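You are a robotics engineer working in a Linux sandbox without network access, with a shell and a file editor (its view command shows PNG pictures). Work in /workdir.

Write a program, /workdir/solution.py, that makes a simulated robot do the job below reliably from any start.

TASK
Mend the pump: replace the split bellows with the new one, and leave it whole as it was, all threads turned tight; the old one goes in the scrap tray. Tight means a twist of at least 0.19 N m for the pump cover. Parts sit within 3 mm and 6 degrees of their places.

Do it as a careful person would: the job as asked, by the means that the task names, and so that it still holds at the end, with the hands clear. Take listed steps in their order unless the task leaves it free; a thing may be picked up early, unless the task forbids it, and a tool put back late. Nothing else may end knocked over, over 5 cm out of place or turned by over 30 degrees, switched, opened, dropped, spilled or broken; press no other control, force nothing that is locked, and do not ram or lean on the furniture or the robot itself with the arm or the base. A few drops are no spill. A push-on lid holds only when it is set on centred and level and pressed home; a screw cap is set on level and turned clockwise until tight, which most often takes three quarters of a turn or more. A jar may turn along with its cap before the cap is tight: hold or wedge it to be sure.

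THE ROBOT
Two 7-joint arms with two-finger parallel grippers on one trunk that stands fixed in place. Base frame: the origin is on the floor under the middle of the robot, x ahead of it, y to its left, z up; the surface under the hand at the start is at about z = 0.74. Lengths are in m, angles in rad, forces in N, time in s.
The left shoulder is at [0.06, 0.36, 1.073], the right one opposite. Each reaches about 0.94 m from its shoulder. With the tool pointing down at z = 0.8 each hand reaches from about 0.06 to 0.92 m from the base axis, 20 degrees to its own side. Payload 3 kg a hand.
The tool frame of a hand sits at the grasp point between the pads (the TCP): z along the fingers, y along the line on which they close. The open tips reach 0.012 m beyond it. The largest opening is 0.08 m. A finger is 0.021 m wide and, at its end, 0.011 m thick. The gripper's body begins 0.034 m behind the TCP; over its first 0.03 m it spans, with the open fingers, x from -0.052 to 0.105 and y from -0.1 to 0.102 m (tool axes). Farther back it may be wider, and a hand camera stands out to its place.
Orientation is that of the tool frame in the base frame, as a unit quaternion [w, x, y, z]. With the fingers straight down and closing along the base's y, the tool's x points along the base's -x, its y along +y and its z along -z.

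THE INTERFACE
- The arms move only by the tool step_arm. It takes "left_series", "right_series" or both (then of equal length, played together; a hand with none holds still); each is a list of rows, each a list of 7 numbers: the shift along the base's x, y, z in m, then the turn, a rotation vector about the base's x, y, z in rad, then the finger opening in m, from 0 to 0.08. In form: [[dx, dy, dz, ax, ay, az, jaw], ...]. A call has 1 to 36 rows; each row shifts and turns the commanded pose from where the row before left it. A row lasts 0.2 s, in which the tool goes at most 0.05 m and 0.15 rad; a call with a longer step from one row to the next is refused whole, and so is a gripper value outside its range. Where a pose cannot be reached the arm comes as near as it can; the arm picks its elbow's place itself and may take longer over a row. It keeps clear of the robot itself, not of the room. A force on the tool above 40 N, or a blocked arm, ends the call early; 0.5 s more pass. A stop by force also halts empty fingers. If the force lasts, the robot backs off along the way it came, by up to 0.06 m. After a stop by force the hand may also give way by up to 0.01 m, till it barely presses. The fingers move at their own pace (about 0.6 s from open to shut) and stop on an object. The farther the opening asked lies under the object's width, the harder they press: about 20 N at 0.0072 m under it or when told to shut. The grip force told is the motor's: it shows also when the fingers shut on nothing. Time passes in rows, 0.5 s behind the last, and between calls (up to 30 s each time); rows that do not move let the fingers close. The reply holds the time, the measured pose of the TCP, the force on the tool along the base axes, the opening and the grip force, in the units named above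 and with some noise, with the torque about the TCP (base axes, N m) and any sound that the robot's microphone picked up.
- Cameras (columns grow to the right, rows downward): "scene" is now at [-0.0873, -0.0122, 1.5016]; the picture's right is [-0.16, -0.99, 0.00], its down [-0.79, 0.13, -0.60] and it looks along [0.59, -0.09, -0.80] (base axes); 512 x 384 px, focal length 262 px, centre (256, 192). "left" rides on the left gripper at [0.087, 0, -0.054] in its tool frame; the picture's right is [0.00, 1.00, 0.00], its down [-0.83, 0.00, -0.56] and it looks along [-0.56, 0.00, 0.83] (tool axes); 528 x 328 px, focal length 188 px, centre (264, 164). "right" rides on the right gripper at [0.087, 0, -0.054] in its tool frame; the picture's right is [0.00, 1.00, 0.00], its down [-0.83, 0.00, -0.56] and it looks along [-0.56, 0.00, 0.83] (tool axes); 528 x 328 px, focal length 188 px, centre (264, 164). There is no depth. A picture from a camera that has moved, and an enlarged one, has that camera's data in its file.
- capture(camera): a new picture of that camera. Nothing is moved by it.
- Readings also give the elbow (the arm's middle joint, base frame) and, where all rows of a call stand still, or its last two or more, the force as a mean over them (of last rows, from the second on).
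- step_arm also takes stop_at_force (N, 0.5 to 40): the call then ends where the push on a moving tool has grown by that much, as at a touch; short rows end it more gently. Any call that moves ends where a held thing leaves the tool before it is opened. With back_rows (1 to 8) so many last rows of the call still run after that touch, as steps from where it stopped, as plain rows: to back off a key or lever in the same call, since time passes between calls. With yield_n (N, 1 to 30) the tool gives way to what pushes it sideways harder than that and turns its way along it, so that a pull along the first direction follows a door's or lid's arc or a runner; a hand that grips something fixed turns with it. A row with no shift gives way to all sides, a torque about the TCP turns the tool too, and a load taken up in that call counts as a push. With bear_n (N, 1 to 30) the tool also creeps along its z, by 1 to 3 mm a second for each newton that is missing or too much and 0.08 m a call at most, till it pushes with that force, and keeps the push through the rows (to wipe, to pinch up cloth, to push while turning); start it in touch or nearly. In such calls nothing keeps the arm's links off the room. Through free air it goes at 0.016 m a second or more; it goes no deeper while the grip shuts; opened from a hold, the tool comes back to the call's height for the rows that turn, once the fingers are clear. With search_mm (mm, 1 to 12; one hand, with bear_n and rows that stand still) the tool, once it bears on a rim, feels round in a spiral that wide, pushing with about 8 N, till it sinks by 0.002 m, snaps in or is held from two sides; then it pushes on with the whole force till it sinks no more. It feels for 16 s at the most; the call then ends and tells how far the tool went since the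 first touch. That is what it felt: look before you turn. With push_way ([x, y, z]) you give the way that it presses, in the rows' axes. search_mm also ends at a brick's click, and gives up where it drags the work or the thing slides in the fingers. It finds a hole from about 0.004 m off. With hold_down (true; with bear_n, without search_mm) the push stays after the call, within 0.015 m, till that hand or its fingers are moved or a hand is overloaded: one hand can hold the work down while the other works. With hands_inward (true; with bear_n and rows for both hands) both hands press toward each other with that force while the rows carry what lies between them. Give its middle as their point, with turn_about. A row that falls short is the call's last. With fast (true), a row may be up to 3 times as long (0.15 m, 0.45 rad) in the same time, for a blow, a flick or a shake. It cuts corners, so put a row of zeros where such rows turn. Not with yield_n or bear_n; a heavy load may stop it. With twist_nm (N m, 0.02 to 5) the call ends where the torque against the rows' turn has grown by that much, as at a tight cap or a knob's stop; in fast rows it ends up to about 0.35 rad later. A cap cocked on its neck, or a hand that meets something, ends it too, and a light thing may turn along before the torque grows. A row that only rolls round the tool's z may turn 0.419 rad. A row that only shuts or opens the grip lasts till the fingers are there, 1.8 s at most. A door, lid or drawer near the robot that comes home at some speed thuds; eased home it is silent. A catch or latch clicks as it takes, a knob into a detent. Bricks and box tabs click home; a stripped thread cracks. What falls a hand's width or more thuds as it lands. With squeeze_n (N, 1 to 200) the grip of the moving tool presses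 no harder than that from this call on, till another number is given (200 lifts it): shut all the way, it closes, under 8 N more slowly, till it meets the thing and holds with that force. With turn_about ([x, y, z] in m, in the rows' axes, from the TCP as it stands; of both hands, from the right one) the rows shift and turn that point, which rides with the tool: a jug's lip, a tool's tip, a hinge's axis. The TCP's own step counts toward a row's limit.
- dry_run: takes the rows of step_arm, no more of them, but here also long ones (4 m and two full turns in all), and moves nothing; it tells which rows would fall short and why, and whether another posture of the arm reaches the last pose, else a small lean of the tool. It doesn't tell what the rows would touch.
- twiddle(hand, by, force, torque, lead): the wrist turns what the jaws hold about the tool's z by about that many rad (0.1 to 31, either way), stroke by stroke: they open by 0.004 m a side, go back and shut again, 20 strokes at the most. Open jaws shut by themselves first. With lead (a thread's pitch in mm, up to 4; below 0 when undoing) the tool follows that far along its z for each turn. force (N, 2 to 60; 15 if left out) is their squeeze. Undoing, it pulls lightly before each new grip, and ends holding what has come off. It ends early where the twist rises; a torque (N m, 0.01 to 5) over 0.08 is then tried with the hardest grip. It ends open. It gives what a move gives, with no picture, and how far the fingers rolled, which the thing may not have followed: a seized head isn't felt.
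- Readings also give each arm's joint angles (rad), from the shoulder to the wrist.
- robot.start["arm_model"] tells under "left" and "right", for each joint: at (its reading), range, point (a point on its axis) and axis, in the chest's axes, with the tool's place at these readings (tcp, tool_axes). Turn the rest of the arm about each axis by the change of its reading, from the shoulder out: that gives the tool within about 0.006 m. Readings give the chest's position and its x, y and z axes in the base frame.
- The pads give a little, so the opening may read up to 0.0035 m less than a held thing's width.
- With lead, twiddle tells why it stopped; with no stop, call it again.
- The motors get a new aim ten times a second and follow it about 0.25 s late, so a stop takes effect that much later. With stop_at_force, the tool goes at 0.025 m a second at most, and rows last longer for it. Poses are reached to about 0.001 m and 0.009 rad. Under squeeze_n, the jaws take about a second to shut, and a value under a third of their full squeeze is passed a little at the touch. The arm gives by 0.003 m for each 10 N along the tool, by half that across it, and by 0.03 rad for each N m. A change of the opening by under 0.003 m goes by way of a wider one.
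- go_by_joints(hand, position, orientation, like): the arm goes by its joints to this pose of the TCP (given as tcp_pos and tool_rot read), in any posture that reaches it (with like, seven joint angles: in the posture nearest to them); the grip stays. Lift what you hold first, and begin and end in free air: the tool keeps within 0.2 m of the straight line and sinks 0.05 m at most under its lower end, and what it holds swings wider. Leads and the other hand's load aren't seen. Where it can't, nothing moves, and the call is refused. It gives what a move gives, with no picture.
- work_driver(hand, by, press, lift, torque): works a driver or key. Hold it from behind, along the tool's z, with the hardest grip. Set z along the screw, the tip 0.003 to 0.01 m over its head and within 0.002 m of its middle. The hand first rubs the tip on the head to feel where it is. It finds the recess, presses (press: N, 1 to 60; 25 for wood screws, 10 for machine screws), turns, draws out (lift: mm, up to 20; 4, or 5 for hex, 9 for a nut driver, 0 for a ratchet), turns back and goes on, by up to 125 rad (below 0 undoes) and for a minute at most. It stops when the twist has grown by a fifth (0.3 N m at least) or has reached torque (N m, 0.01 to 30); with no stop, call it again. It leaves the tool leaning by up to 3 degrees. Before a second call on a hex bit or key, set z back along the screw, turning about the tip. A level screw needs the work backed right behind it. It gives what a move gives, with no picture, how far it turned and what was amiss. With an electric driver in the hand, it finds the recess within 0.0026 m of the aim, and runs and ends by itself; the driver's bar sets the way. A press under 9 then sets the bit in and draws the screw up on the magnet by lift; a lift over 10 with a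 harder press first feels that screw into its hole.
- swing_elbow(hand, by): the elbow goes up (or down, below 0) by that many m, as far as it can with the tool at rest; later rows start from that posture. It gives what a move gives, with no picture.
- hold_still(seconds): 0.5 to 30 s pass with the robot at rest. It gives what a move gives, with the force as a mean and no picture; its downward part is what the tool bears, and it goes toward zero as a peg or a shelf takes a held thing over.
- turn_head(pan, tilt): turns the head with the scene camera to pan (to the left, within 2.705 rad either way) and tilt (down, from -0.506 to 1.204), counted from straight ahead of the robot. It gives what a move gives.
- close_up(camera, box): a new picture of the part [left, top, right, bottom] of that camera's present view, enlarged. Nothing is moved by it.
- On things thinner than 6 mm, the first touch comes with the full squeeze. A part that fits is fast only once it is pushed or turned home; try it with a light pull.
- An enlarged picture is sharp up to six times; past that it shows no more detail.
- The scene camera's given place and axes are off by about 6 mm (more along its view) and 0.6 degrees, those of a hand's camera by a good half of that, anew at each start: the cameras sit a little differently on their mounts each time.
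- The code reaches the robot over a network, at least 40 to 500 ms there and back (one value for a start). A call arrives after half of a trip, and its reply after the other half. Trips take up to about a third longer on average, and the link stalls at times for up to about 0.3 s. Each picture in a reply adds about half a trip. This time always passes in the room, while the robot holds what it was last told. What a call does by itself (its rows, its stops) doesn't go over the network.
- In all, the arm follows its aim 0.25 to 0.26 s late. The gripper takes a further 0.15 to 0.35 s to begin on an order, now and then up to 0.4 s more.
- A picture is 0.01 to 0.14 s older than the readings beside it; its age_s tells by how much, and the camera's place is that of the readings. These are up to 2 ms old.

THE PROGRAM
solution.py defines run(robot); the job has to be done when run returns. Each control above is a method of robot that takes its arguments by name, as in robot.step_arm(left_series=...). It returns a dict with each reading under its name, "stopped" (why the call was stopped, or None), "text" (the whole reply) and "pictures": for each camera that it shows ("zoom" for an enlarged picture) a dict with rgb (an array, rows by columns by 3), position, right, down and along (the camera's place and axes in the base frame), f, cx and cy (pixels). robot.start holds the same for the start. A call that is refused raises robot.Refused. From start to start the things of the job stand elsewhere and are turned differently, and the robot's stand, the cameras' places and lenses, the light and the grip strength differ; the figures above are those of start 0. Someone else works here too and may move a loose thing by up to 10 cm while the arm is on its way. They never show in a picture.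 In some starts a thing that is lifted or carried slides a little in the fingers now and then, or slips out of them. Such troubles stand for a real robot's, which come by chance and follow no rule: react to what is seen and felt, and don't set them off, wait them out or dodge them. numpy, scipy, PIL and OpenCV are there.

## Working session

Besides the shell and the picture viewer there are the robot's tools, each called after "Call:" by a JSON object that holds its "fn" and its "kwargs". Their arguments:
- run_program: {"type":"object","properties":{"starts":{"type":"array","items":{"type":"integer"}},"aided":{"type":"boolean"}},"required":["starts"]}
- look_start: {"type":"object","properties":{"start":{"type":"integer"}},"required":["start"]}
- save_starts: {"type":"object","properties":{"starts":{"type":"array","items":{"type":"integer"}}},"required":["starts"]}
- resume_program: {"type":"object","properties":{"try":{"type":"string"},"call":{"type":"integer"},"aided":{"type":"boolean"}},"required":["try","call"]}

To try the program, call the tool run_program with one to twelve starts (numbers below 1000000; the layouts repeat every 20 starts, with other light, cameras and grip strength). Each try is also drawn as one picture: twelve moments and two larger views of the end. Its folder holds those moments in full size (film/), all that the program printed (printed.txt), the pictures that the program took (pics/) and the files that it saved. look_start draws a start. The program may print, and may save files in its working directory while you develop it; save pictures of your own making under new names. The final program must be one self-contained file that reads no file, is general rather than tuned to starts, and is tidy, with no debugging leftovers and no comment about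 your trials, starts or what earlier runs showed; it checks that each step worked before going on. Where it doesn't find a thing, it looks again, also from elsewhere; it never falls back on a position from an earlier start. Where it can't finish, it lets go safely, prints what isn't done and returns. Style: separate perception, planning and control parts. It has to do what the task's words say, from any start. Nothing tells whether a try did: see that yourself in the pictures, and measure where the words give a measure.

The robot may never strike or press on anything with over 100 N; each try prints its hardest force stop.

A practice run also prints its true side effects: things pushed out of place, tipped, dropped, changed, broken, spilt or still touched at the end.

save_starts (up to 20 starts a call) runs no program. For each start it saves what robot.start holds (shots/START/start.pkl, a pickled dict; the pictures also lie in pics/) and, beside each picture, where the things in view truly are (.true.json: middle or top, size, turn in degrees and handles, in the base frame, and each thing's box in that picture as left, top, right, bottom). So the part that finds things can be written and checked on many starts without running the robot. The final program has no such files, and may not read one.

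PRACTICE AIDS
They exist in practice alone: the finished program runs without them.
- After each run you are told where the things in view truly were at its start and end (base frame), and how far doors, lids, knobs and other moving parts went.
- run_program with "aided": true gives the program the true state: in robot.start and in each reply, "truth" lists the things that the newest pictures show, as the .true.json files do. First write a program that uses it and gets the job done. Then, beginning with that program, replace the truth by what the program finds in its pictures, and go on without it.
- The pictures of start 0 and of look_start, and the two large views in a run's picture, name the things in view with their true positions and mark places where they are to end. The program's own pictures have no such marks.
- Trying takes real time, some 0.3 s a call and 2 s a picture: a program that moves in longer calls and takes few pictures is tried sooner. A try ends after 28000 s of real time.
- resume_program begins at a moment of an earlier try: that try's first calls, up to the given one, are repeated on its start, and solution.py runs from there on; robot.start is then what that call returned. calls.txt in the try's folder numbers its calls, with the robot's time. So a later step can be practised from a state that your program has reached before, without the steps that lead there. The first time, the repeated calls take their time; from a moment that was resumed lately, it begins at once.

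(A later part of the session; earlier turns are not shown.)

```bash
cd /workdir; ls; ls dev runs; cat dev/lib.py; cat dev/a1.py
```

```text
__pycache__
all_scene.png
dev
m1.png
m2.png
pics
runs
shots
solution.py
start0
dev:
a1.py
data.py
e1.py
e2.py
e3.py
e4.py
e5.py
e6.py
e7.py
e8.py
e9.py
eng.py
lib.py
mont.py
mounts.pkl
ortho.py
shapes.py
t_cal.py

runs:
002_start2
003_start2
004_start2
005_start2
006_start2
007_start2
008_start2
009_start2
010_start2
011_start2
012_start1
012_start16
013_start0
013_start13
013_start15
013_start17
013_start3
013_start4
013_start6
013_start8
import numpy as np, cv2, time, json, pickle
from scipy.spatial.transform import Rotation as Rot
from PIL import Image

def q2R(q): return Rot.from_quat([q[1],q[2],q[3],q[0]]).as_matrix()
def R2q(R):
    q=Rot.from_matrix(R).as_quat(); return [q[3],q[0],q[1],q[2]]
DOWN=np.diag([-1.,1,-1])
def Rz(a): return Rot.from_rotvec([0,0,a]).as_matrix()
def Ry(a): return Rot.from_rotvec([0,a,0]).as_matrix()
def Rx(a): return Rot.from_rotvec([a,0,0]).as_matrix()
def rv(R): return Rot.from_matrix(R).as_rotvec()
def proj(p,P):
    d=np.asarray(P,float)-p['position']
    z=d@p['along']
    return np.stack([p['cx']+p['f']*(d@p['right'])/z, p['cy']+p['f']*(d@p['down'])/z],-1)

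class Bot:
    def __init__(s,robot):
        s.r=robot; s.last=dict(robot.start); s.jaw={h:min(0.08,robot.start[h+'_opening']) for h in('left','right')}
        s.cp={};s.cR={}
        for h in s.jaw: s.sync(h)
    def sync(s,h): s.cp[h]=s.pos(h); s.cR[h]=s.rot(h)
    def upd(s,o):
        s.last.update(o)
        return o
    def pos(s,h): return np.array(s.last[h+'_tcp_pos'])
    def rot(s,h): return q2R(s.last[h+'_tool_rot'])
    def show(s,h,tag=''):
        o=s.last
        print(tag,'t',o['clock'],'p',o[h+'_tcp_pos'],'rv',np.round(rv(s.rot(h)@DOWN.T),3),'F',o[h+'_force'],'T',o[h+'_wrist_torque'],'op',o[h+'_opening'],'g',o[h+'_grip_force'],'q7',o[h+'_joint angles'][6],(o.get('stopped') or '')[:20])
        extra=[l for l in o['text'].split('\n') if not l.startswith(('left_','right_','clock','chest','head pan','left joints allow','right joints allow'))]
        if extra: print('    ',' | '.join(extra))
    def rows(s,h,rows,**kw):
        s.jaw[h]=rows[-1][6]
        o=s.upd(s.r.step_arm(**{h+'_series':[[float(x) for x in r] for r in rows]},**kw))
        for r in rows:
            s.cp[h]=s.cp[h]+r[:3]; s.cR[h]=Rot.from_rotvec(r[3:6]).as_matrix()@s.cR[h]
        if o['stopped'] and "on the row's line" in o['text'] and abs(rows[0][2])>0 and not any(rows[0][3:6]) and abs(rows[0][0])+abs(rows[0][1])<1e-9: s.cp[h][2]=s.pos(h)[2]
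        elif o['stopped'] or 'out of reach' in o['text'] or 'bear_n' in kw or 'yield_n' in kw: s.sync(h)
        return o
    def move(s,h,p=None,R=None,jaw=None,step=0.04,ang=0.13,settle=0,turn=None,**kw):
        d=np.zeros(3) if p is None else np.asarray(p)-s.cp[h]
        w=np.zeros(3) if R is None else rv(R@s.cR[h].T)
        if turn is not None: w=np.array([0,0,turn])
        j=s.jaw[h] if jaw is None else jaw
        n=max(1,int(np.ceil(max(np.linalg.norm(d)/step,np.linalg.norm(w)/ang))))
        rows=[list(d/n)+list(w/n)+[j]]*n+[[0]*6+[j]]*settle
        while rows:
            o=s.rows(h,rows[:36],**kw); rows=rows[36:]
            if o['stopped']: break
        return o
    def fine(s,h,p,R=None,tol=0.0005,n=5):
        s.move(h,p,R)
        for i in range(n):
            e=np.asarray(p)-s.pos(h)
            if np.abs(e[:2]).max()<tol and abs(e[2])<2*tol: break
            s.move(h,s.cp[h]+0.7*e)
    def grip(s,h,jaw,**kw):
        return s.rows(h,[[0]*6+[jaw]],**kw)
    def save(s,p,name):
        Image.fromarray(p['rgb']).save(name+'.png')
        q=dict(p); q.pop('rgb'); q['truth']=s.last.get('truth'); q['state']={k:v for k,v in s.last.items() if k.startswith(('left_','right_'))}
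        pickle.dump(q,open(name+'.pkl','wb'))
    def cap(s,cam,name=None):
        o=s.upd(s.r.capture(camera=cam)); p=o['pictures'][cam]
        if name: s.save(p,name)
        return p
    def zoom(s,cam,box,name=None):
        o=s.upd(s.r.close_up(camera=cam,box=[int(round(b)) for b in box])); p=o['pictures']['zoom']
        if name: s.save(p,name)
        return p
    def zoom_at(s,cam,pic,P,rad,name=None):
        c=proj(pic,P); z=(np.asarray(P)-pic['position'])@pic['along']; r=rad*pic['f']/z
        H,W=pic['rgb'].shape[:2]
        return s.zoom(cam,[max(0,c[0]-r),max(0,c[1]-r),min(W,c[0]+r),min(H,c[1]+r)],name)
    def truth(s,name):
        for th in s.last['truth']:
            if th['name']==name and 'centre' in th: return th
def pt(b,only=None):
    t=b.last['truth']
    for th in t:
        if only and not any(x in th['name'] for x in only): continue
        if 'centre' in th and 'size' in th and 'cream' not in th['name'] and th['name'] not in('leaflet','scrap tray','spare stopper'): print('     T',th['name'],th['centre'],th['size'],th['yaw'],th['tilt'],th['foot_top_z'])
def weigh(b,h,tag='',sec=1.5):
    b.upd(b.r.hold_still(seconds=sec)); b.show(h,'weigh '+tag); return np.array(b.last[h+'_force'])
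PARTS={ # height, grip dz, opening, squeeze, top in pump, entry length, view radius, park
 'pump cover':(0.0265,0.001,0.08,25,0.8325,0.026,0.066,(0.075,-0.305)),
 'pump button':(0.024,-0.004,0.066,12,0.830,0.019,0.034,(0.10,-0.195)),
 'valve spring':(0.020,-0.001,0.035,8,0.824,0.019,0.018,(-0.07,-0.195)),
 'vent valve':(0.029,-0.002,0.03,10,0.822,0.009,0.022,(0.01,-0.195)),
 'pressure plate':(0.014,0.003,0.065,12,0.799,0.017,0.052,(-0.065,-0.31)),
 'split bellows':(0.046,0.0,0.055,12,0.801,0.012,0.056,None),
 'new bellows':(0.046,0.0,0.055,12,0.801,0.012,0.056,None)}
class Lost(Exception): pass
def run(robot):
    b=Bot(robot); cnt=[0]; cur=['pump cover']; known={}
    def note():
        for th in b.last['truth']:
            if 'centre' in th and 'size' in th:
                n=th['name']
                if n in known and n!=cur[0] and np.linalg.norm(np.subtract(known[n]['centre'],th['centre']))>0.008: print('SHIFTED',n,known[n]['centre'],th['centre'],'by shot',cnt[0])
                known[n]=th
    def shot(h,tag,P,rad,full=False):
        cnt[0]+=1
        if full or h=='scene': p=b.cap(h,'%03d_%s_full'%(cnt[0],tag)); note()
        else:
            p0=robot.start['pictures'][h]; R0=q2R(robot.start[h+'_tool_rot']); A=b.rot(h)@R0.T
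            p=dict(p0); p['position']=b.pos(h)+A@(p0['position']-robot.start[h+'_tcp_pos'])
            for k in('right','down','along'): p[k]=A@p0[k]
        b.zoom_at(h,p,P,rad,'%03d_%s'%(cnt[0],tag)); note()
    def short(n): return n.split()[0] if 'bellows' in n else n.split()[1]
    note()
    P=np.array(known['pump cover']['centre']); P[2]=0
    park={'left':[0.42,0.48,1.05],'right':[0.42,-0.5,1.05]}
    for h in park: b.move(h,park[h],DOWN)
    b.upd(robot.turn_head(pan=float(np.arctan2(P[1],P[0])),tilt=0.9))
    shot('scene','survey',P+[0,0,0.75],0.33,True)
    h='right'
    def calib(h,z):
        for k,(d,R) in enumerate([((0,0,0.13),DOWN),((0.075,0,0.06),Ry(0.5)@DOWN),((0,0,0.06),DOWN),((0,0,0.06),Rz(1.5)@DOWN),((0,0,0.06),Rz(3.0)@DOWN)]):
            b.move(h,P+d+[0,0,z],R,ang=0.14); shot(h,'cal%s%d'%(h,k),P+[0,0,z-0.02],0.075,k==0)
        b.move(h,turn=-3.0,ang=0.4)
    calib(h,0.83)
    def inhand(h,name,tag,ref=None):
        H,dz,op,sq,zt,ent,rad,_=PARTS[name]
        shot(h,'held_'+short(name),b.pos(h)-[0,0,dz+H/2],rad)
        t=b.truth(name)
        if t is None or np.linalg.norm(np.array(t['centre'])-b.pos(h)+[0,0,dz+H/2])>0.02:
            print('LOST',name,tag,t,b.pos(h),b.last[h+'_opening']); raise Lost()
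        d=np.array(t['centre'])-b.pos(h)+[0,0,dz+H/2]
        if np.abs(d).max()>0.002 or t['tilt']>1: print('SLID',name,tag,np.round(d,4),t['tilt'],b.last[h+'_opening'])
        return d
    def mv(h,name,p,**kw):
        o=b.move(h,p,**kw)
        if o['stopped'] or 'sound' in o['text'] or 'reach' in o['text']: print('EVENT',name,b.pos(h),b.last['clock'],[l[:90] for l in o['text'].split('\n') if l.startswith(('stopped','sound','heard')) or 'reach' in l])
        return o
    def find(h,name):
        H,dz,op,sq,zt,ent,rad,_=PARTS[name]
        for i in range(3):
            c=np.array(known[name]['centre']) if name in known else P+[0,0,zt-H/2]
            b.move(h,[c[0],c[1],max(b.cp[h][2],0.86)],DOWN,jaw=op)
            b.move(h,[c[0],c[1],c[2]+H/2+0.06],DOWN,jaw=op)
            shot(h,'find_'+short(name),c,rad,i>0 or name in('pump cover','new bellows','valve spring') and c[2]<0.77)
            if b.truth(name) is None: b.cap(h); note()
            c2=np.array(known[name]['centre'])
            if np.linalg.norm(c2-c)<0.006: return known[name]
            print('MOVED',name,c,c2)
    def pick(h,name):
        H,dz,op,sq,zt,ent,rad,_=PARTS[name]
        t=find(h,name); cur[0]=name; c=t['centre']; top=t['foot_top_z'][1]
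        b.fine(h,[c[0],c[1],top+dz],tol=0.0006,n=3)
        b.grip(h,0.0,squeeze_n=sq)
    def carry(h,name,dst,ztop):
        H,dz,op,sq,zt,ent,rad,_=PARTS[name]
        zc=(0.837 if name=='pump cover' else 0.83 if name in('pump button','valve spring') else 0.816)+H+dz+0.008
        p=b.cp[h].copy(); p[2]=zc
        mv(h,name,p,step=0.015); inhand(h,name,'lift')
        mv(h,name,[dst[0],dst[1],zc],step=0.03); 
        return inhand(h,name,'carry')
    def setdown(h,name,dst,z0=0.74):
        H,dz,op,sq,zt,ent,rad,_=PARTS[name]
        carry(h,name,dst,z0+H)
        mv(h,name,[dst[0],dst[1],z0+H+dz+0.014],step=0.02)
        b.move(h,b.cp[h]-[0,0,0.02],step=0.002,stop_at_force=2)
        e=b.pos(h)[2]-z0-H-dz
        if abs(e)>0.0015: print('TOUCH',name,round(e,4))
        b.grip(h,op); b.move(h,b.cp[h]+[0,0,0.06]); shot(h,'parked_'+short(name),[dst[0],dst[1],z0+H/2],rad)
        b.move(h,[dst[0],dst[1],0.88])
    def insert(h,name,on):
        H,dz,op,sq,zt,ent,rad,_=PARTS[name]
        pick(h,name)
        Q=np.array(known[on]['centre'])+([0.01,0,0] if 'hous' in on else 0)
        d=carry(h,name,Q,zt)
        b.fine(h,[Q[0]-d[0],Q[1]-d[1],zt+dz+ent+0.002-d[2]],n=4)
        p0=b.pos(h)
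        b.move(h,b.cp[h]-[0,0,ent+0.005],step=0.002,stop_at_force=3)
        e=b.pos(h)[2]-zt-dz+d[2]
        if abs(e)>0.001: print('insert',name,'short by',round(e,4),'drift',np.round(b.pos(h)-p0,4)[:2])
        b.grip(h,op); b.move(h,[Q[0],Q[1],zt+0.06]); shot(h,'in_'+short(name),[Q[0],Q[1],zt-H/2],max(rad,0.03))
    def spot(name):
        want=P[:2]+PARTS[name][7]; best=None
        for dx in np.arange(-0.12,0.121,0.01):
            for dy in np.arange(-0.33,-0.19,0.01):
                q=P[:2]+[dx,dy]
                gap=min([np.linalg.norm(q-known[n]['centre'][:2])-PARTS[n][6]-max(0.035,PARTS[name][6]) for n in PARTS if n!=name and n in known])
                cost=np.linalg.norm(q-want)+10*max(0,-gap)
                if best is None or cost<best[0]: best=(cost,q)
        return best[1]
    def retry(h,f,name):
        for i in range(4):
            try: return f()
            except Lost:
                p=b.pos(h); b.grip(h,0.08)
                b.move(h,[p[0],p[1],0.93]); shot(h,'lost',[p[0],p[1],0.76],0.15,True); pt(b,[name])
                if known[name]['tilt']>10: raise
    try:
        b.move(h,P+[0,0,0.85],DOWN); b.fine(h,P+[0,0,0.8285],n=3)
        for k in range(3):
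            b.grip(h,0.0,squeeze_n=30)
            o=b.move(h,b.cp[h]+[0,0,0.002 if k<2 else 0.001],turn=np.pi,ang=0.3)
            if o['stopped']: b.show(h,'EVENT unscrew')
            b.grip(h,0.075)
            b.move(h,turn=-np.pi,ang=0.4)
        for name in ['pump cover','pump button','valve spring','vent valve','pressure plate']:
            retry(h,lambda:(pick(h,name),setdown(h,name,spot(name))),name)
        T=np.array(known['scrap tray']['centre'])
        b.move(h,[T[0],T[1],0.88]); shot(h,'tray',T,0.11,True)
        T2=np.array(known['scrap tray']['centre'])
        if np.linalg.norm(T2-T)>0.005: print('MOVED tray',T,T2)
        retry(h,lambda:(pick(h,'split bellows'), setdown(h,'split bellows',T2,0.744)),'split bellows')
        b.move(h,P+[0,0,0.88]); shot(h,'empty',P+[0,0,0.79],0.07,True)
        N=np.array(known['new bellows']['centre'])
        if np.hypot(N[0]-0.06,N[1]+0.36)>0.77:
            b.move(h,park[h]); h='left'; b.move(h,P+[0,0,0.95]); calib(h,0.82)
        retry(h,lambda:insert(h,'new bellows','pump lid housing'),'new bellows')
        if h=='left': b.move(h,b.cp[h]+[0,0,0.05]); b.move(h,park[h]); h='right'; b.move(h,P+[0,-0.2,0.9])
        retry(h,lambda:insert(h,'pressure plate','new bellows'),'pressure plate')
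        retry(h,lambda:insert(h,'vent valve','new bellows'),'vent valve')
        retry(h,lambda:insert(h,'valve spring','vent valve'),'valve spring')
        retry(h,lambda:insert(h,'pump button','valve spring'),'pump button')
        retry(h,lambda:insert(h,'pump cover','pump lid housing'),'pump cover')
        c=np.array(known['pump cover']['centre']); z=0.8335
        b.move(h,[c[0],c[1],0.85])
        for k in range(4):
            b.move(h,turn=np.pi,ang=0.4); b.fine(h,[c[0],c[1],z],n=3)
            b.grip(h,0.0,squeeze_n=40)
            y0=b.rot(h)
            o=b.move(h,b.cp[h]-[0,0,0.002],turn=-np.pi,ang=0.1,twist_nm=0.3)
            z-=0.002
            if o['stopped']: break
            b.grip(h,0.08); b.move(h,b.cp[h]+[0,0,0.002])
        b.grip(h,0.08); b.move(h,P+[0,0,0.89]); shot(h,'done',P+[0,0,0.81],0.07); pt(b,['cover'])
    except Lost:
        print('GAVE UP')
```

```bash
cd /workdir; cat dev/data.py dev/shapes.py dev/eng.py dev/t_cal.py dev/mont.py dev/ortho.py
```

```text
import sys,glob,pickle,os,json
sys.path.insert(0,'/workdir/dev')
import numpy as np, cv2
from PIL import Image
def load(f):
    p=pickle.load(open(f,'rb'))
    if 'rgb' not in p: p['rgb']=np.array(Image.open(f[:-4]+'.png').convert('RGB'))
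    return p
NAME={'cover':'pump cover','button':'pump button','valve':'vent valve','spring':'valve spring','plate':'pressure plate','split':'split bellows','new':'new bellows','housing':'pump lid housing'}
def truth(p,n):
    for t in p['truth'] or []:
        if t['name']==NAME.get(n,n) and 'centre' in t: return t
def foot(p,n):
    t=truth(p,n)
    if t is None: return None
    c=np.array(t['centre']); c[2]=t['foot_top_z'][0]
    if n=='housing': c[0]+=0.01
    return c
def draw(view,pts,scale=2,col=(0,255,0),im=None):
    if im is None: im=cv2.resize(view.rgb,None,fx=scale,fy=scale,interpolation=cv2.INTER_CUBIC)
    for u in (view.project(pts)+0.5)*scale-0.5: cv2.circle(im,(int(round(u[0])),int(round(u[1]))),1 if scale>1 else 0,col,-1)
    return im
def sheet(ims,cols,out='/workdir/m1.png',maxw=1600):
    h=max(i.shape[0] for i in ims); w=max(i.shape[1] for i in ims)
    W=np.zeros((h*((len(ims)+cols-1)//cols),w*cols,3),np.uint8)
    for k,i in enumerate(ims): W[k//cols*h:k//cols*h+i.shape[0],k%cols*w:k%cols*w+i.shape[1]]=i
    if W.shape[1]>maxw: W=cv2.resize(W,None,fx=maxw/W.shape[1],fy=maxw/W.shape[1],interpolation=cv2.INTER_AREA)
    Image.fromarray(W).save(out)
RUNS=sorted(glob.glob('/workdir/runs/01[23]_*'))
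PROF={
'cover':[(23.5,9),(53,8),(53,0),(55.5,0),(55.5,7),(60,7),(60,10.5),(28.5,12.5),(28.5,25.5),(27.5,26.5),(23.5,26.5)],
'button':[(0,18),(8,18),(8,0),(25.5,0),(25.5,2.5),(22,2.5),(22,22.5),(20.5,24),(0,24)],
'valve':[(0,0),(6,0),(7.5,1.5),(7.5,8),(12,8),(12,11),(3.5,11),(3.5,28),(2.7,29),(0,29)],
'spring':[(4.9,0),(6.75,0),(6.75,20),(4.9,20)],
'plate':[(17,0),(45,0),(45,3),(23,3),(23,14),(17,14)],
'bellows':[(0,0),(42,0),(44,2),(36,6.5),(44,11),(36,15.5),(44,20),(36,24.5),(44,29),(42,30),(16,30),(16,45),(15,46),(10,46),(8.5,44.5),(8.5,34),(0,34)],
'housing':[(0,0),(60,0),(60,58),(56.5,58),(56.5,5),(0,5)]}
import cv2
import numpy as np
from scipy.optimize import least_squares
from scipy.spatial.transform import Rotation

MM = 0.001
UP = np.array([0.0, 0.0, 1.0])

def unit(v):
    v = np.asarray(v, float)
    return v / (np.linalg.norm(v, axis=-1, keepdims=True) + 1e-12)

def rotation(vector):
    return Rotation.from_rotvec(vector).as_matrix()

def turning(a, b):
    """The shortest rotation that takes direction a to direction b."""
    axis = np.cross(a, b)
    if np.linalg.norm(axis) < 1e-9:
        axis = np.cross(a, np.roll(a, 1) + [0.3, 0.1, 0.2]) * 1e-9
    return rotation(axis / np.linalg.norm(axis) * np.arctan2(np.linalg.norm(axis), np.dot(a, b)))

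class Shape:
    CELL = 0.25 * MM
    def __init__(self, profile, rings=None):
        self.profile = np.array(profile, float) * MM
        self.rings = self.profile[self.profile[:, 0] > 0] if rings is None else np.array(rings, float) * MM
        self.radius, self.height = self.profile.max(axis=0)
        grid = np.zeros((int(self.height / self.CELL) + 9, int(self.radius / self.CELL) + 9), np.uint8)
        cv2.fillPoly(grid, [np.round(self.profile / self.CELL + [0, 4]).astype(np.int32)], 1)
        self.solid = cv2.erode(grid, np.ones((3, 3), np.uint8)) > 0

    def contains(self, points):
        row = np.clip(np.round(points[..., 2] / self.CELL).astype(int) + 4, 0, self.solid.shape[0] - 1)
        column = np.minimum(np.round(np.hypot(points[..., 0], points[..., 1]) / self.CELL).astype(int), self.solid.shape[1] - 1)
        return self.solid[row, column]

    def edges(self, eye, spacing):
        points, tangents, ids = [], [], []
        for k,(r, z) in enumerate(self.rings):
            angle = np.linspace(0, 2 * np.pi, max(24, int(2 * np.pi * r / spacing)), endpoint=False)
            points.append(np.column_stack([r * np.cos(angle), r * np.sin(angle), z + 0 * angle]))
            tangents.append(np.column_stack([-np.sin(angle), np.cos(angle), 0 * angle]))
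            ids.append(np.full(len(angle),k))
        bearing, distance = np.arctan2(eye[1], eye[0]), np.hypot(eye[0], eye[1])
        for (r0, z0), (r1, z1) in zip(self.profile, self.profile[1:]):
            if z1 - z0 < 2 * MM or r0 == 0:
                continue
            cosine = (r0 + (r1 - r0) * (eye[2] - z0) / (z1 - z0)) / max(distance, 1e-6)
            if abs(cosine) < 1:
                share = np.linspace(0.1, 0.9, max(2, int((z1 - z0) / spacing)))[:, None]
                for angle in bearing + np.arccos(cosine) * np.array([-1, 1]):
                    a, b = (np.array([r * np.cos(angle), r * np.sin(angle), z]) for r, z in ((r0, z0), (r1, z1)))
                    points.append(a + share * (b - a))
                    tangents.append(np.tile(unit(b - a), (len(share), 1)))
                    ids.append(np.full(len(share),-1))
        return np.vstack(points), np.vstack(tangents), np.concatenate(ids)

class Body:
    def __init__(self, shape, foot, axis=UP):
        self.shape, self.foot, self.axis = shape, np.array(foot, float), unit(axis)
        self.frame = turning(UP, self.axis)
    def at(self, height): return self.foot + self.axis * height
    @property
    def middle(self): return self.at(self.shape.height / 2)
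    @property
    def top(self): return self.at(self.shape.height)
    @property
    def tilt(self): return np.arccos(np.clip(self.axis[2], -1, 1))
    def moved(self, shift, turn=(0, 0, 0), about=None):
        about = self.middle if about is None else about
        spin = rotation(turn)
        return Body(self.shape, about + shift + spin @ (self.foot - about), spin @ self.axis)
    def contains(self, points):
        return self.shape.contains((points - self.foot) @ self.frame)

class View:
    def __init__(self, picture, mount=np.zeros(6)):
        self.rgb = picture['rgb']
        self.f, self.centre = picture['f'], np.array([picture['cx'], picture['cy']]) - 0.5
        self.told = (np.array(picture['position']), Rotation.from_matrix(np.column_stack([picture['right'], picture['down'], picture['along']])).as_matrix())
        self.size = np.array(self.rgb.shape[1::-1])
        self.remount(mount)
        self._fields = {}
    def remount(self, mount):
        position, axes = self.told
        self.eye, self.axes = position + axes @ mount[:3], axes @ rotation(mount[3:])
    def project(self, points):
        local = (points - self.eye) @ self.axes
        return self.centre + self.f * local[..., :2] / np.maximum(local[..., 2:], 1e-3)
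    def pixel_size(self, point):
        return (point - self.eye) @ self.axes[:, 2] / self.f
    def shows(self, pixels, border=3):
        return np.all((pixels >= border) & (pixels <= self.size - 1 - border), axis=-1)
    def sample(self, image, pixels):
        grid = pixels.reshape(-1, pixels.shape[-2], 2).astype(np.float32)
        return cv2.remap(image, grid, None, cv2.INTER_LINEAR).reshape(pixels.shape[:-1] + image.shape[2:])
    def field(self, blur):
        if blur not in self._fields:
            image = cv2.GaussianBlur(np.sqrt(self.rgb.astype(np.float32) + 6), (0, 0), blur)
            gx, gy = (cv2.Scharr(image, cv2.CV_32F, *d, scale=2.5 * np.hypot(blur, 0.8) / 32) for d in ((1, 0), (0, 1)))
            self._fields[blur] = np.dstack([(gx * gx - gy * gy).mean(2), (2 * gx * gy).mean(2), (gx * gx + gy * gy).mean(2)])
        return self._fields[blur]

SIGHT_STEPS = np.concatenate([np.arange(0.5, 6, 0.5), np.arange(6, 130, 1.5)]) * MM

def outline(view, body, others=(), spacing=4):
    points, tangents, ids = body.shape.edges((view.eye - body.foot) @ body.frame, max(spacing * view.pixel_size(body.middle), 0.5 * MM))
    points, tangents = body.foot + points @ body.frame.T, tangents @ body.frame.T
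    sight = points[:, None] + unit(view.eye - points)[:, None] * SIGHT_STEPS[:, None]
    seen = view.shows(view.project(points))
    for thing in (body, *others):
        seen[seen] = ~thing.contains(sight[seen]).any(axis=1)
    points = points[seen]
    along = unit(view.project(points + 0.1 * MM * tangents[seen]) - view.project(points))
    return points, along[:, ::-1] * [1, -1], ids[seen]

def doubled(normals):
    return np.stack([normals[..., 0] ** 2 - normals[..., 1] ** 2, 2 * normals[..., 0] * normals[..., 1]], -1)

FAINT = 0.12
def agreement(view, pixels, normals, blur):
    field = view.sample(view.field(blur), pixels)
    return (field[..., :2] * doubled(normals)).sum(-1) / (field[..., 2] + FAINT ** 2)

def nearest_edges(view, points, normals, reach):
    steps = np.arange(-reach - 1, reach + 1.01, 0.5)
    pixels = view.project(points)
    field = view.sample(view.field(0.9), pixels[:, None] + steps[:, None] * normals[:, None])
    across = (field[..., :2] * doubled(normals)[:, None]).sum(-1)
    strength = np.sqrt(np.maximum(field[..., 2] + across, 0) / 2)
    a, b, c = strength[:, :-2], strength[:, 1:-1], strength[:, 2:]
    trust = np.maximum(across / (field[..., 2] + FAINT ** 2), 0)[:, 1:-1] ** 2 * ((b >= a) & (b > c))
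    best = np.argmax(trust * b ** 0.5 * np.exp(-2 * (steps[1:-1] / reach) ** 2), axis=1)
    a, b, c, trust = (v[np.arange(len(best)), best] for v in (a, b, c, trust))
    offset = steps[best + 1] + 0.25 * np.clip((c - a) / np.maximum(2 * b - a - c, 1e-9), -1, 1)
    return pixels + offset[:, None] * normals, trust
from data import *; from eng import *; from shapes import *
# global bundle: mounts per run, shared ring sizes; pump position from truth (exact at the start)
rings={'cover':[(60,7),(60,10.5)],'button':[(22,22.5),(20.5,24)]}
z0={'cover':0.801,'button':0.806}
def scan(v,b,others,half,step,blur):
    pts,nr,_=outline(v,b,others,8)
    a=np.arange(-half,half+1e-9,step); G=np.stack(np.meshgrid(a,a,[0.0],indexing='ij'),-1).reshape(-1,3)
    return G,agreement(v,v.project(pts[None]+G[:,None]),nr[None],blur).mean(1)
runs=[]
for r in RUNS:
    ps=[load(f) for f in sorted(glob.glob(r+'/00[2-6]_calright?.pkl'))]
    P=foot(ps[0],'cover'); views=[View(p) for p in ps]
    B=[Body(Shape(PROF[n],rings[n]),[P[0],P[1],z0[n]]) for n in rings]
    sh=[]
    for v in views:
        G,s=scan(v,B[0],B[1:],0.012,0.0005,1.5); G,s2=scan(v,B[1],B[:1],0.012,0.0005,1.5); sh.append(G[np.argmax(s+s2)])
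    def res(m):
        out=[]
        for v,d in zip(views,sh):
            v.remount(np.zeros(6)); t=v.project(B[1].top+d); v.remount(m); out+=list(v.project(B[1].top)-t)
        return np.r_[out,m[:3]/0.003,m[3:]/0.005]
    m=least_squares(res,np.zeros(6),x_scale=0.003).x
    runs.append([views,P,m])
def bodies(P,rings): return [Body(Shape(PROF[n],rings[n]),[P[0],P[1],z0[n]]) for n in rings]
for it,reach in enumerate([8,6,4,3,2.5,2,2]):
    M=[]
    for views,P,m in runs:
        B=bodies(P,rings); MM_=[]
        for v in views:
            v.remount(m)
            for bi,b in enumerate(B):
                pts,nr,ids=outline(v,b,[B[1-bi]]); k=ids>=0; pts,nr,ids=pts[k],nr[k],ids[k]
                t,w=nearest_edges(v,pts,nr,reach)
                MM_.append((v,unit((pts-b.foot)*[1,1,0]),b.foot,ids+2*bi,nr,t,w))
        M.append(MM_)
    x0=np.r_[np.array(rings['cover']+rings['button']).ravel()*MM,np.concatenate([r[2] for r in runs])]
    def res(x,split=False):
        R=x[:8].reshape(4,2); out=[]
        for k,MM_ in enumerate(M):
            m=x[8+6*k:14+6*k]; o=[]
            for v,d,f,ids,nr,t,w in MM_:
                v.remount(m); o.append(((v.project(f+d*R[ids,:1]+UP*R[ids,1:])-t)*nr).sum(1)*w)
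            out.append(np.concatenate(o))
        if split: return out
        return np.concatenate(out+[(x[:8]-x0[:8])/0.001, [(x[7]-0.024)/0.00002]])
    x=least_squares(res,x0,loss='cauchy',f_scale=reach/4,x_scale=0.001,max_nfev=8).x
    R=x[:8].reshape(4,2)/MM; rings={'cover':[tuple(a) for a in R[:2]],'button':[tuple(a) for a in R[2:]]}
    for k,r in enumerate(runs): r[2]=x[8+6*k:14+6*k]
    print(reach,np.round(R,2).tolist())
for r,name,o in zip(runs,RUNS,res(x,True)): print(name[-12:],np.round(r[2]*1000,1),'med|res|',np.round(np.median(np.abs(o[o!=0])),2))
pickle.dump({n:r[2] for n,r in zip(RUNS,runs)},open('/workdir/dev/mounts.pkl','wb'))
views,P,m=runs[3]; B=bodies(P,rings); ims=[]
for v in views[1:]:
    v.remount(m); ims.append(draw(v,np.vstack([outline(v,B[0],B[1:],8)[0],outline(v,B[1],B[:1],8)[0]])))
sheet(ims,2)
import sys
from PIL import Image, ImageDraw
import os
out=sys.argv[1]; cols=int(sys.argv[2]); fs=[f for f in sys.argv[3:] if os.path.exists(f)]
if os.path.exists(out): os.remove(out)
ims=[Image.open(f).convert('RGB') for f in fs]
w=max(i.width for i in ims); h=max(i.height for i in ims)
rows=(len(ims)+cols-1)//cols
W=Image.new('RGB',(w*cols,h*rows))
d=ImageDraw.Draw(W)
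for k,i in enumerate(ims):
    W.paste(i,((k%cols)*w,(k//cols)*h)); d.text(((k%cols)*w+3,(k//cols)*h+3),fs[k].split('/')[-1],fill=(255,255,0))
if W.width>1600: W=W.resize((1600,W.height*1600//W.width),Image.LANCZOS)
W.save(out)
import sys; sys.path.insert(0,'/workdir/dev')
from lib import *
def ortho(p,c,half,res,z):
    n=int(2*half/res)
    a=(np.arange(n)-n/2)*res
    X,Y=np.meshgrid(c[0]-a,c[1]-a,indexing='ij')
    uv=proj(p,np.stack([X,Y,np.full_like(X,z)],-1)).astype(np.float32)
    return cv2.remap(p['rgb'],uv[...,0]-0.5,uv[...,1]-0.5,cv2.INTER_LINEAR)
if __name__=='__main__':
    ims=[]
    for i in (2,4,13,15,16,17):
        s=pickle.load(open(f'shots/{i}/start.pkl','rb'))
        t=[t for t in json.load(open(f'shots/{i}/pics/000_scene.true.json'))['things'] if t['name']=='pump cover'][0]
        im=ortho(s['pictures']['scene'],t['centre'],0.55,0.002,0.74)[75:400].copy()
        for k in range(-5,6):
            cv2.line(im,(275+50*k,0),(275+50*k,550),(255,0,255) if k==0 else (90,90,255),1); cv2.line(im,(0,200+50*k),(550,200+50*k),(255,0,255) if k==0 else (90,90,255),1)
        ims.append(im)
    Image.fromarray(np.vstack([np.hstack(ims[:3]),np.hstack(ims[3:])])).save('m1.png')
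```

View /workdir/m1.png

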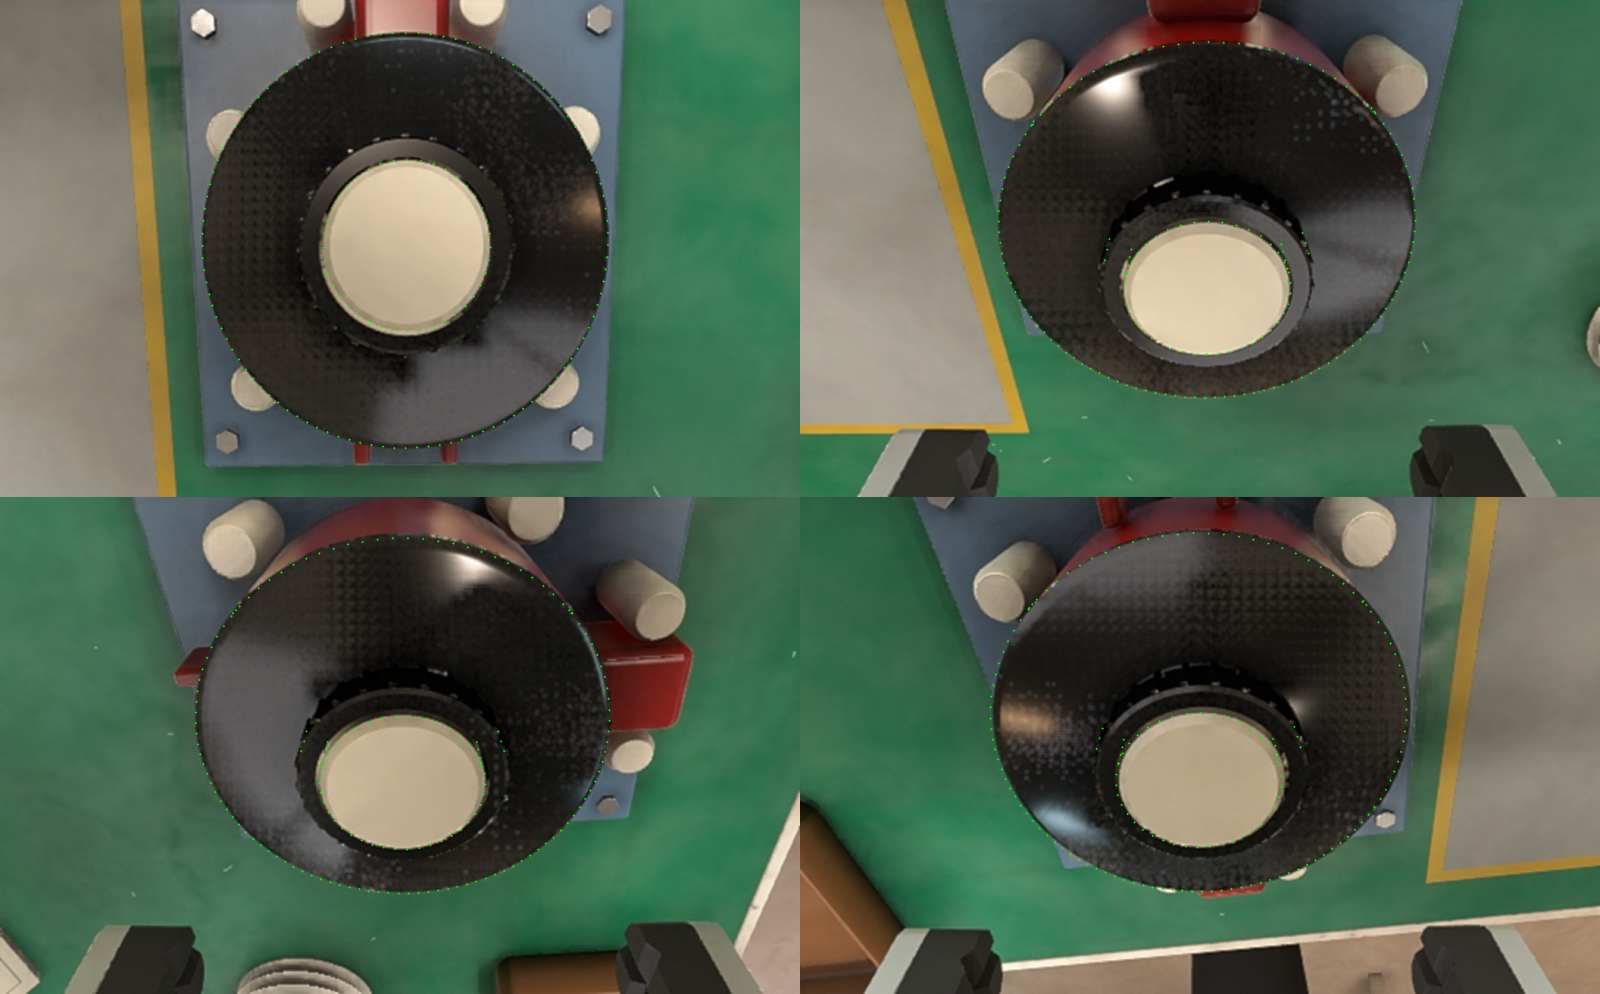

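```bash
cd /workdir; ls runs/013_start3 | grep png | tr '\n' ' '; cat shots/3/pics/000_scene.true.json | head -c 3500; nproc; free -g
```

```text
001_survey.png 001_survey_full.png 002_calright0.png 002_calright0_full.png 003_calright1.png 004_calright2.png 005_calright3.png 006_calright4.png 007_find_cover.png 008_held_cover.png 009_held_cover.png 010_parked_cover.png 011_find_button.png 012_held_button.png 013_held_button.png 014_parked_button.png 015_find_spring.png 016_held_spring.png 017_held_spring.png 018_parked_spring.png 019_find_valve.png 020_held_valve.png 021_held_valve.png 022_parked_valve.png 023_find_plate.png 024_held_plate.png 025_held_plate.png 026_parked_plate.png 027_tray.png 027_tray_full.png 028_find_split.png 029_held_split.png 030_held_split.png 031_parked_split.png 032_empty.png 032_empty_full.png 033_calleft0.png 033_calleft0_full.png 034_calleft1.png 035_calleft2.png 036_calleft3.png 037_calleft4.png 038_find_new.png 038_find_new_full.png 039_held_new.png 040_held_new.png 041_in_new.png 042_find_plate.png 043_held_plate.png 044_held_plate.png 045_in_plate.png 046_find_valve.png 047_held_valve.png 048_held_valve.png 049_in_valve.png 050_find_spring.png 050_find_spring_full.png 051_held_spring.png 052_held_spring.png 053_in_spring.png 054_find_button.png 055_held_button.png 056_held_button.png 057_in_button.png 058_find_cover.png 058_find_cover_full.png 059_held_cover.png 060_held_cover.png 061_in_cover.png 062_done.png film.png {"time_s": 0.0, "things": [{"name": "new bellows", "centre": [0.702, 0.114, 0.763], "size": [0.088, 0.088, 0.046], "yaw": 7.0, "tilt": 0, "foot_top_z": [0.74, 0.786], "box": [244, 170, 265, 189]}, {"name": "pump button", "centre": [0.63, -0.07, 0.818], "size": [0.052, 0.051, 0.024], "yaw": -90.0, "tilt": 0, "foot_top_z":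 [0.806, 0.83], "box": [296, 179, 308, 188]}, {"name": "pump cover", "centre": [0.63, -0.07, 0.814], "size": [0.12, 0.12, 0.026], "yaw": -90.0, "tilt": 0, "foot_top_z": [0.801, 0.827], "box": [285, 175, 318, 199]}, {"name": "scrap tray", "top": [0.56, 0.207, 0.744], "size": [0.134, 0.124], "yaw": -98.0}, {"name": "pump lid housing", "centre": [0.62, -0.07, 0.779], "size": [0.12, 0.168, 0.058], "yaw": -90.0, "tilt": 0, "foot_top_z": [0.75, 0.808], "box": [284, 188, 317, 215]}, {"name": "scrap tray", "centre": [0.56, 0.207, 0.755], "size": [0.14, 0.13, 0.03], "yaw": -98.0, "tilt": 0, "foot_top_z": [0.74, 0.77], "box": [202, 186, 248, 222]}]}2
               total        used        free      shared  buff/cache   available
Mem:               3           0           3           0           0           3
Swap:              0           0           0
```

```bash
cd /workdir; R=runs/013_start3; python3 dev/mont.py m1.png 5 $R/007*.png $R/008*.png $R/010*.png $R/011*.png $R/012*.png $R/014*.png $R/015*.png $R/016*.png $R/018*.png $R/019*.png $R/020*.png $R/022*.png $R/023*.png $R/024*.png $R/026*.png $R/027_tray.png $R/028*.png $R/029*.png $R/031*.png $R/032_empty.png; python3 dev/mont.py m2.png 5 $R/038_find_new.png $R/039*.png $R/040*.png $R/041*.png $R/042*.png $R/044*.png $R/045*.png $R/046*.png $R/048*.png $R/049*.png $R/050_find_spring.png $R/052*.png $R/053*.png $R/054*.png $R/056*.png $R/057*.png $R/058_find_cover.png $R/060*.png $R/061*.png $R/062*.png
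```

```text
(no output)
```

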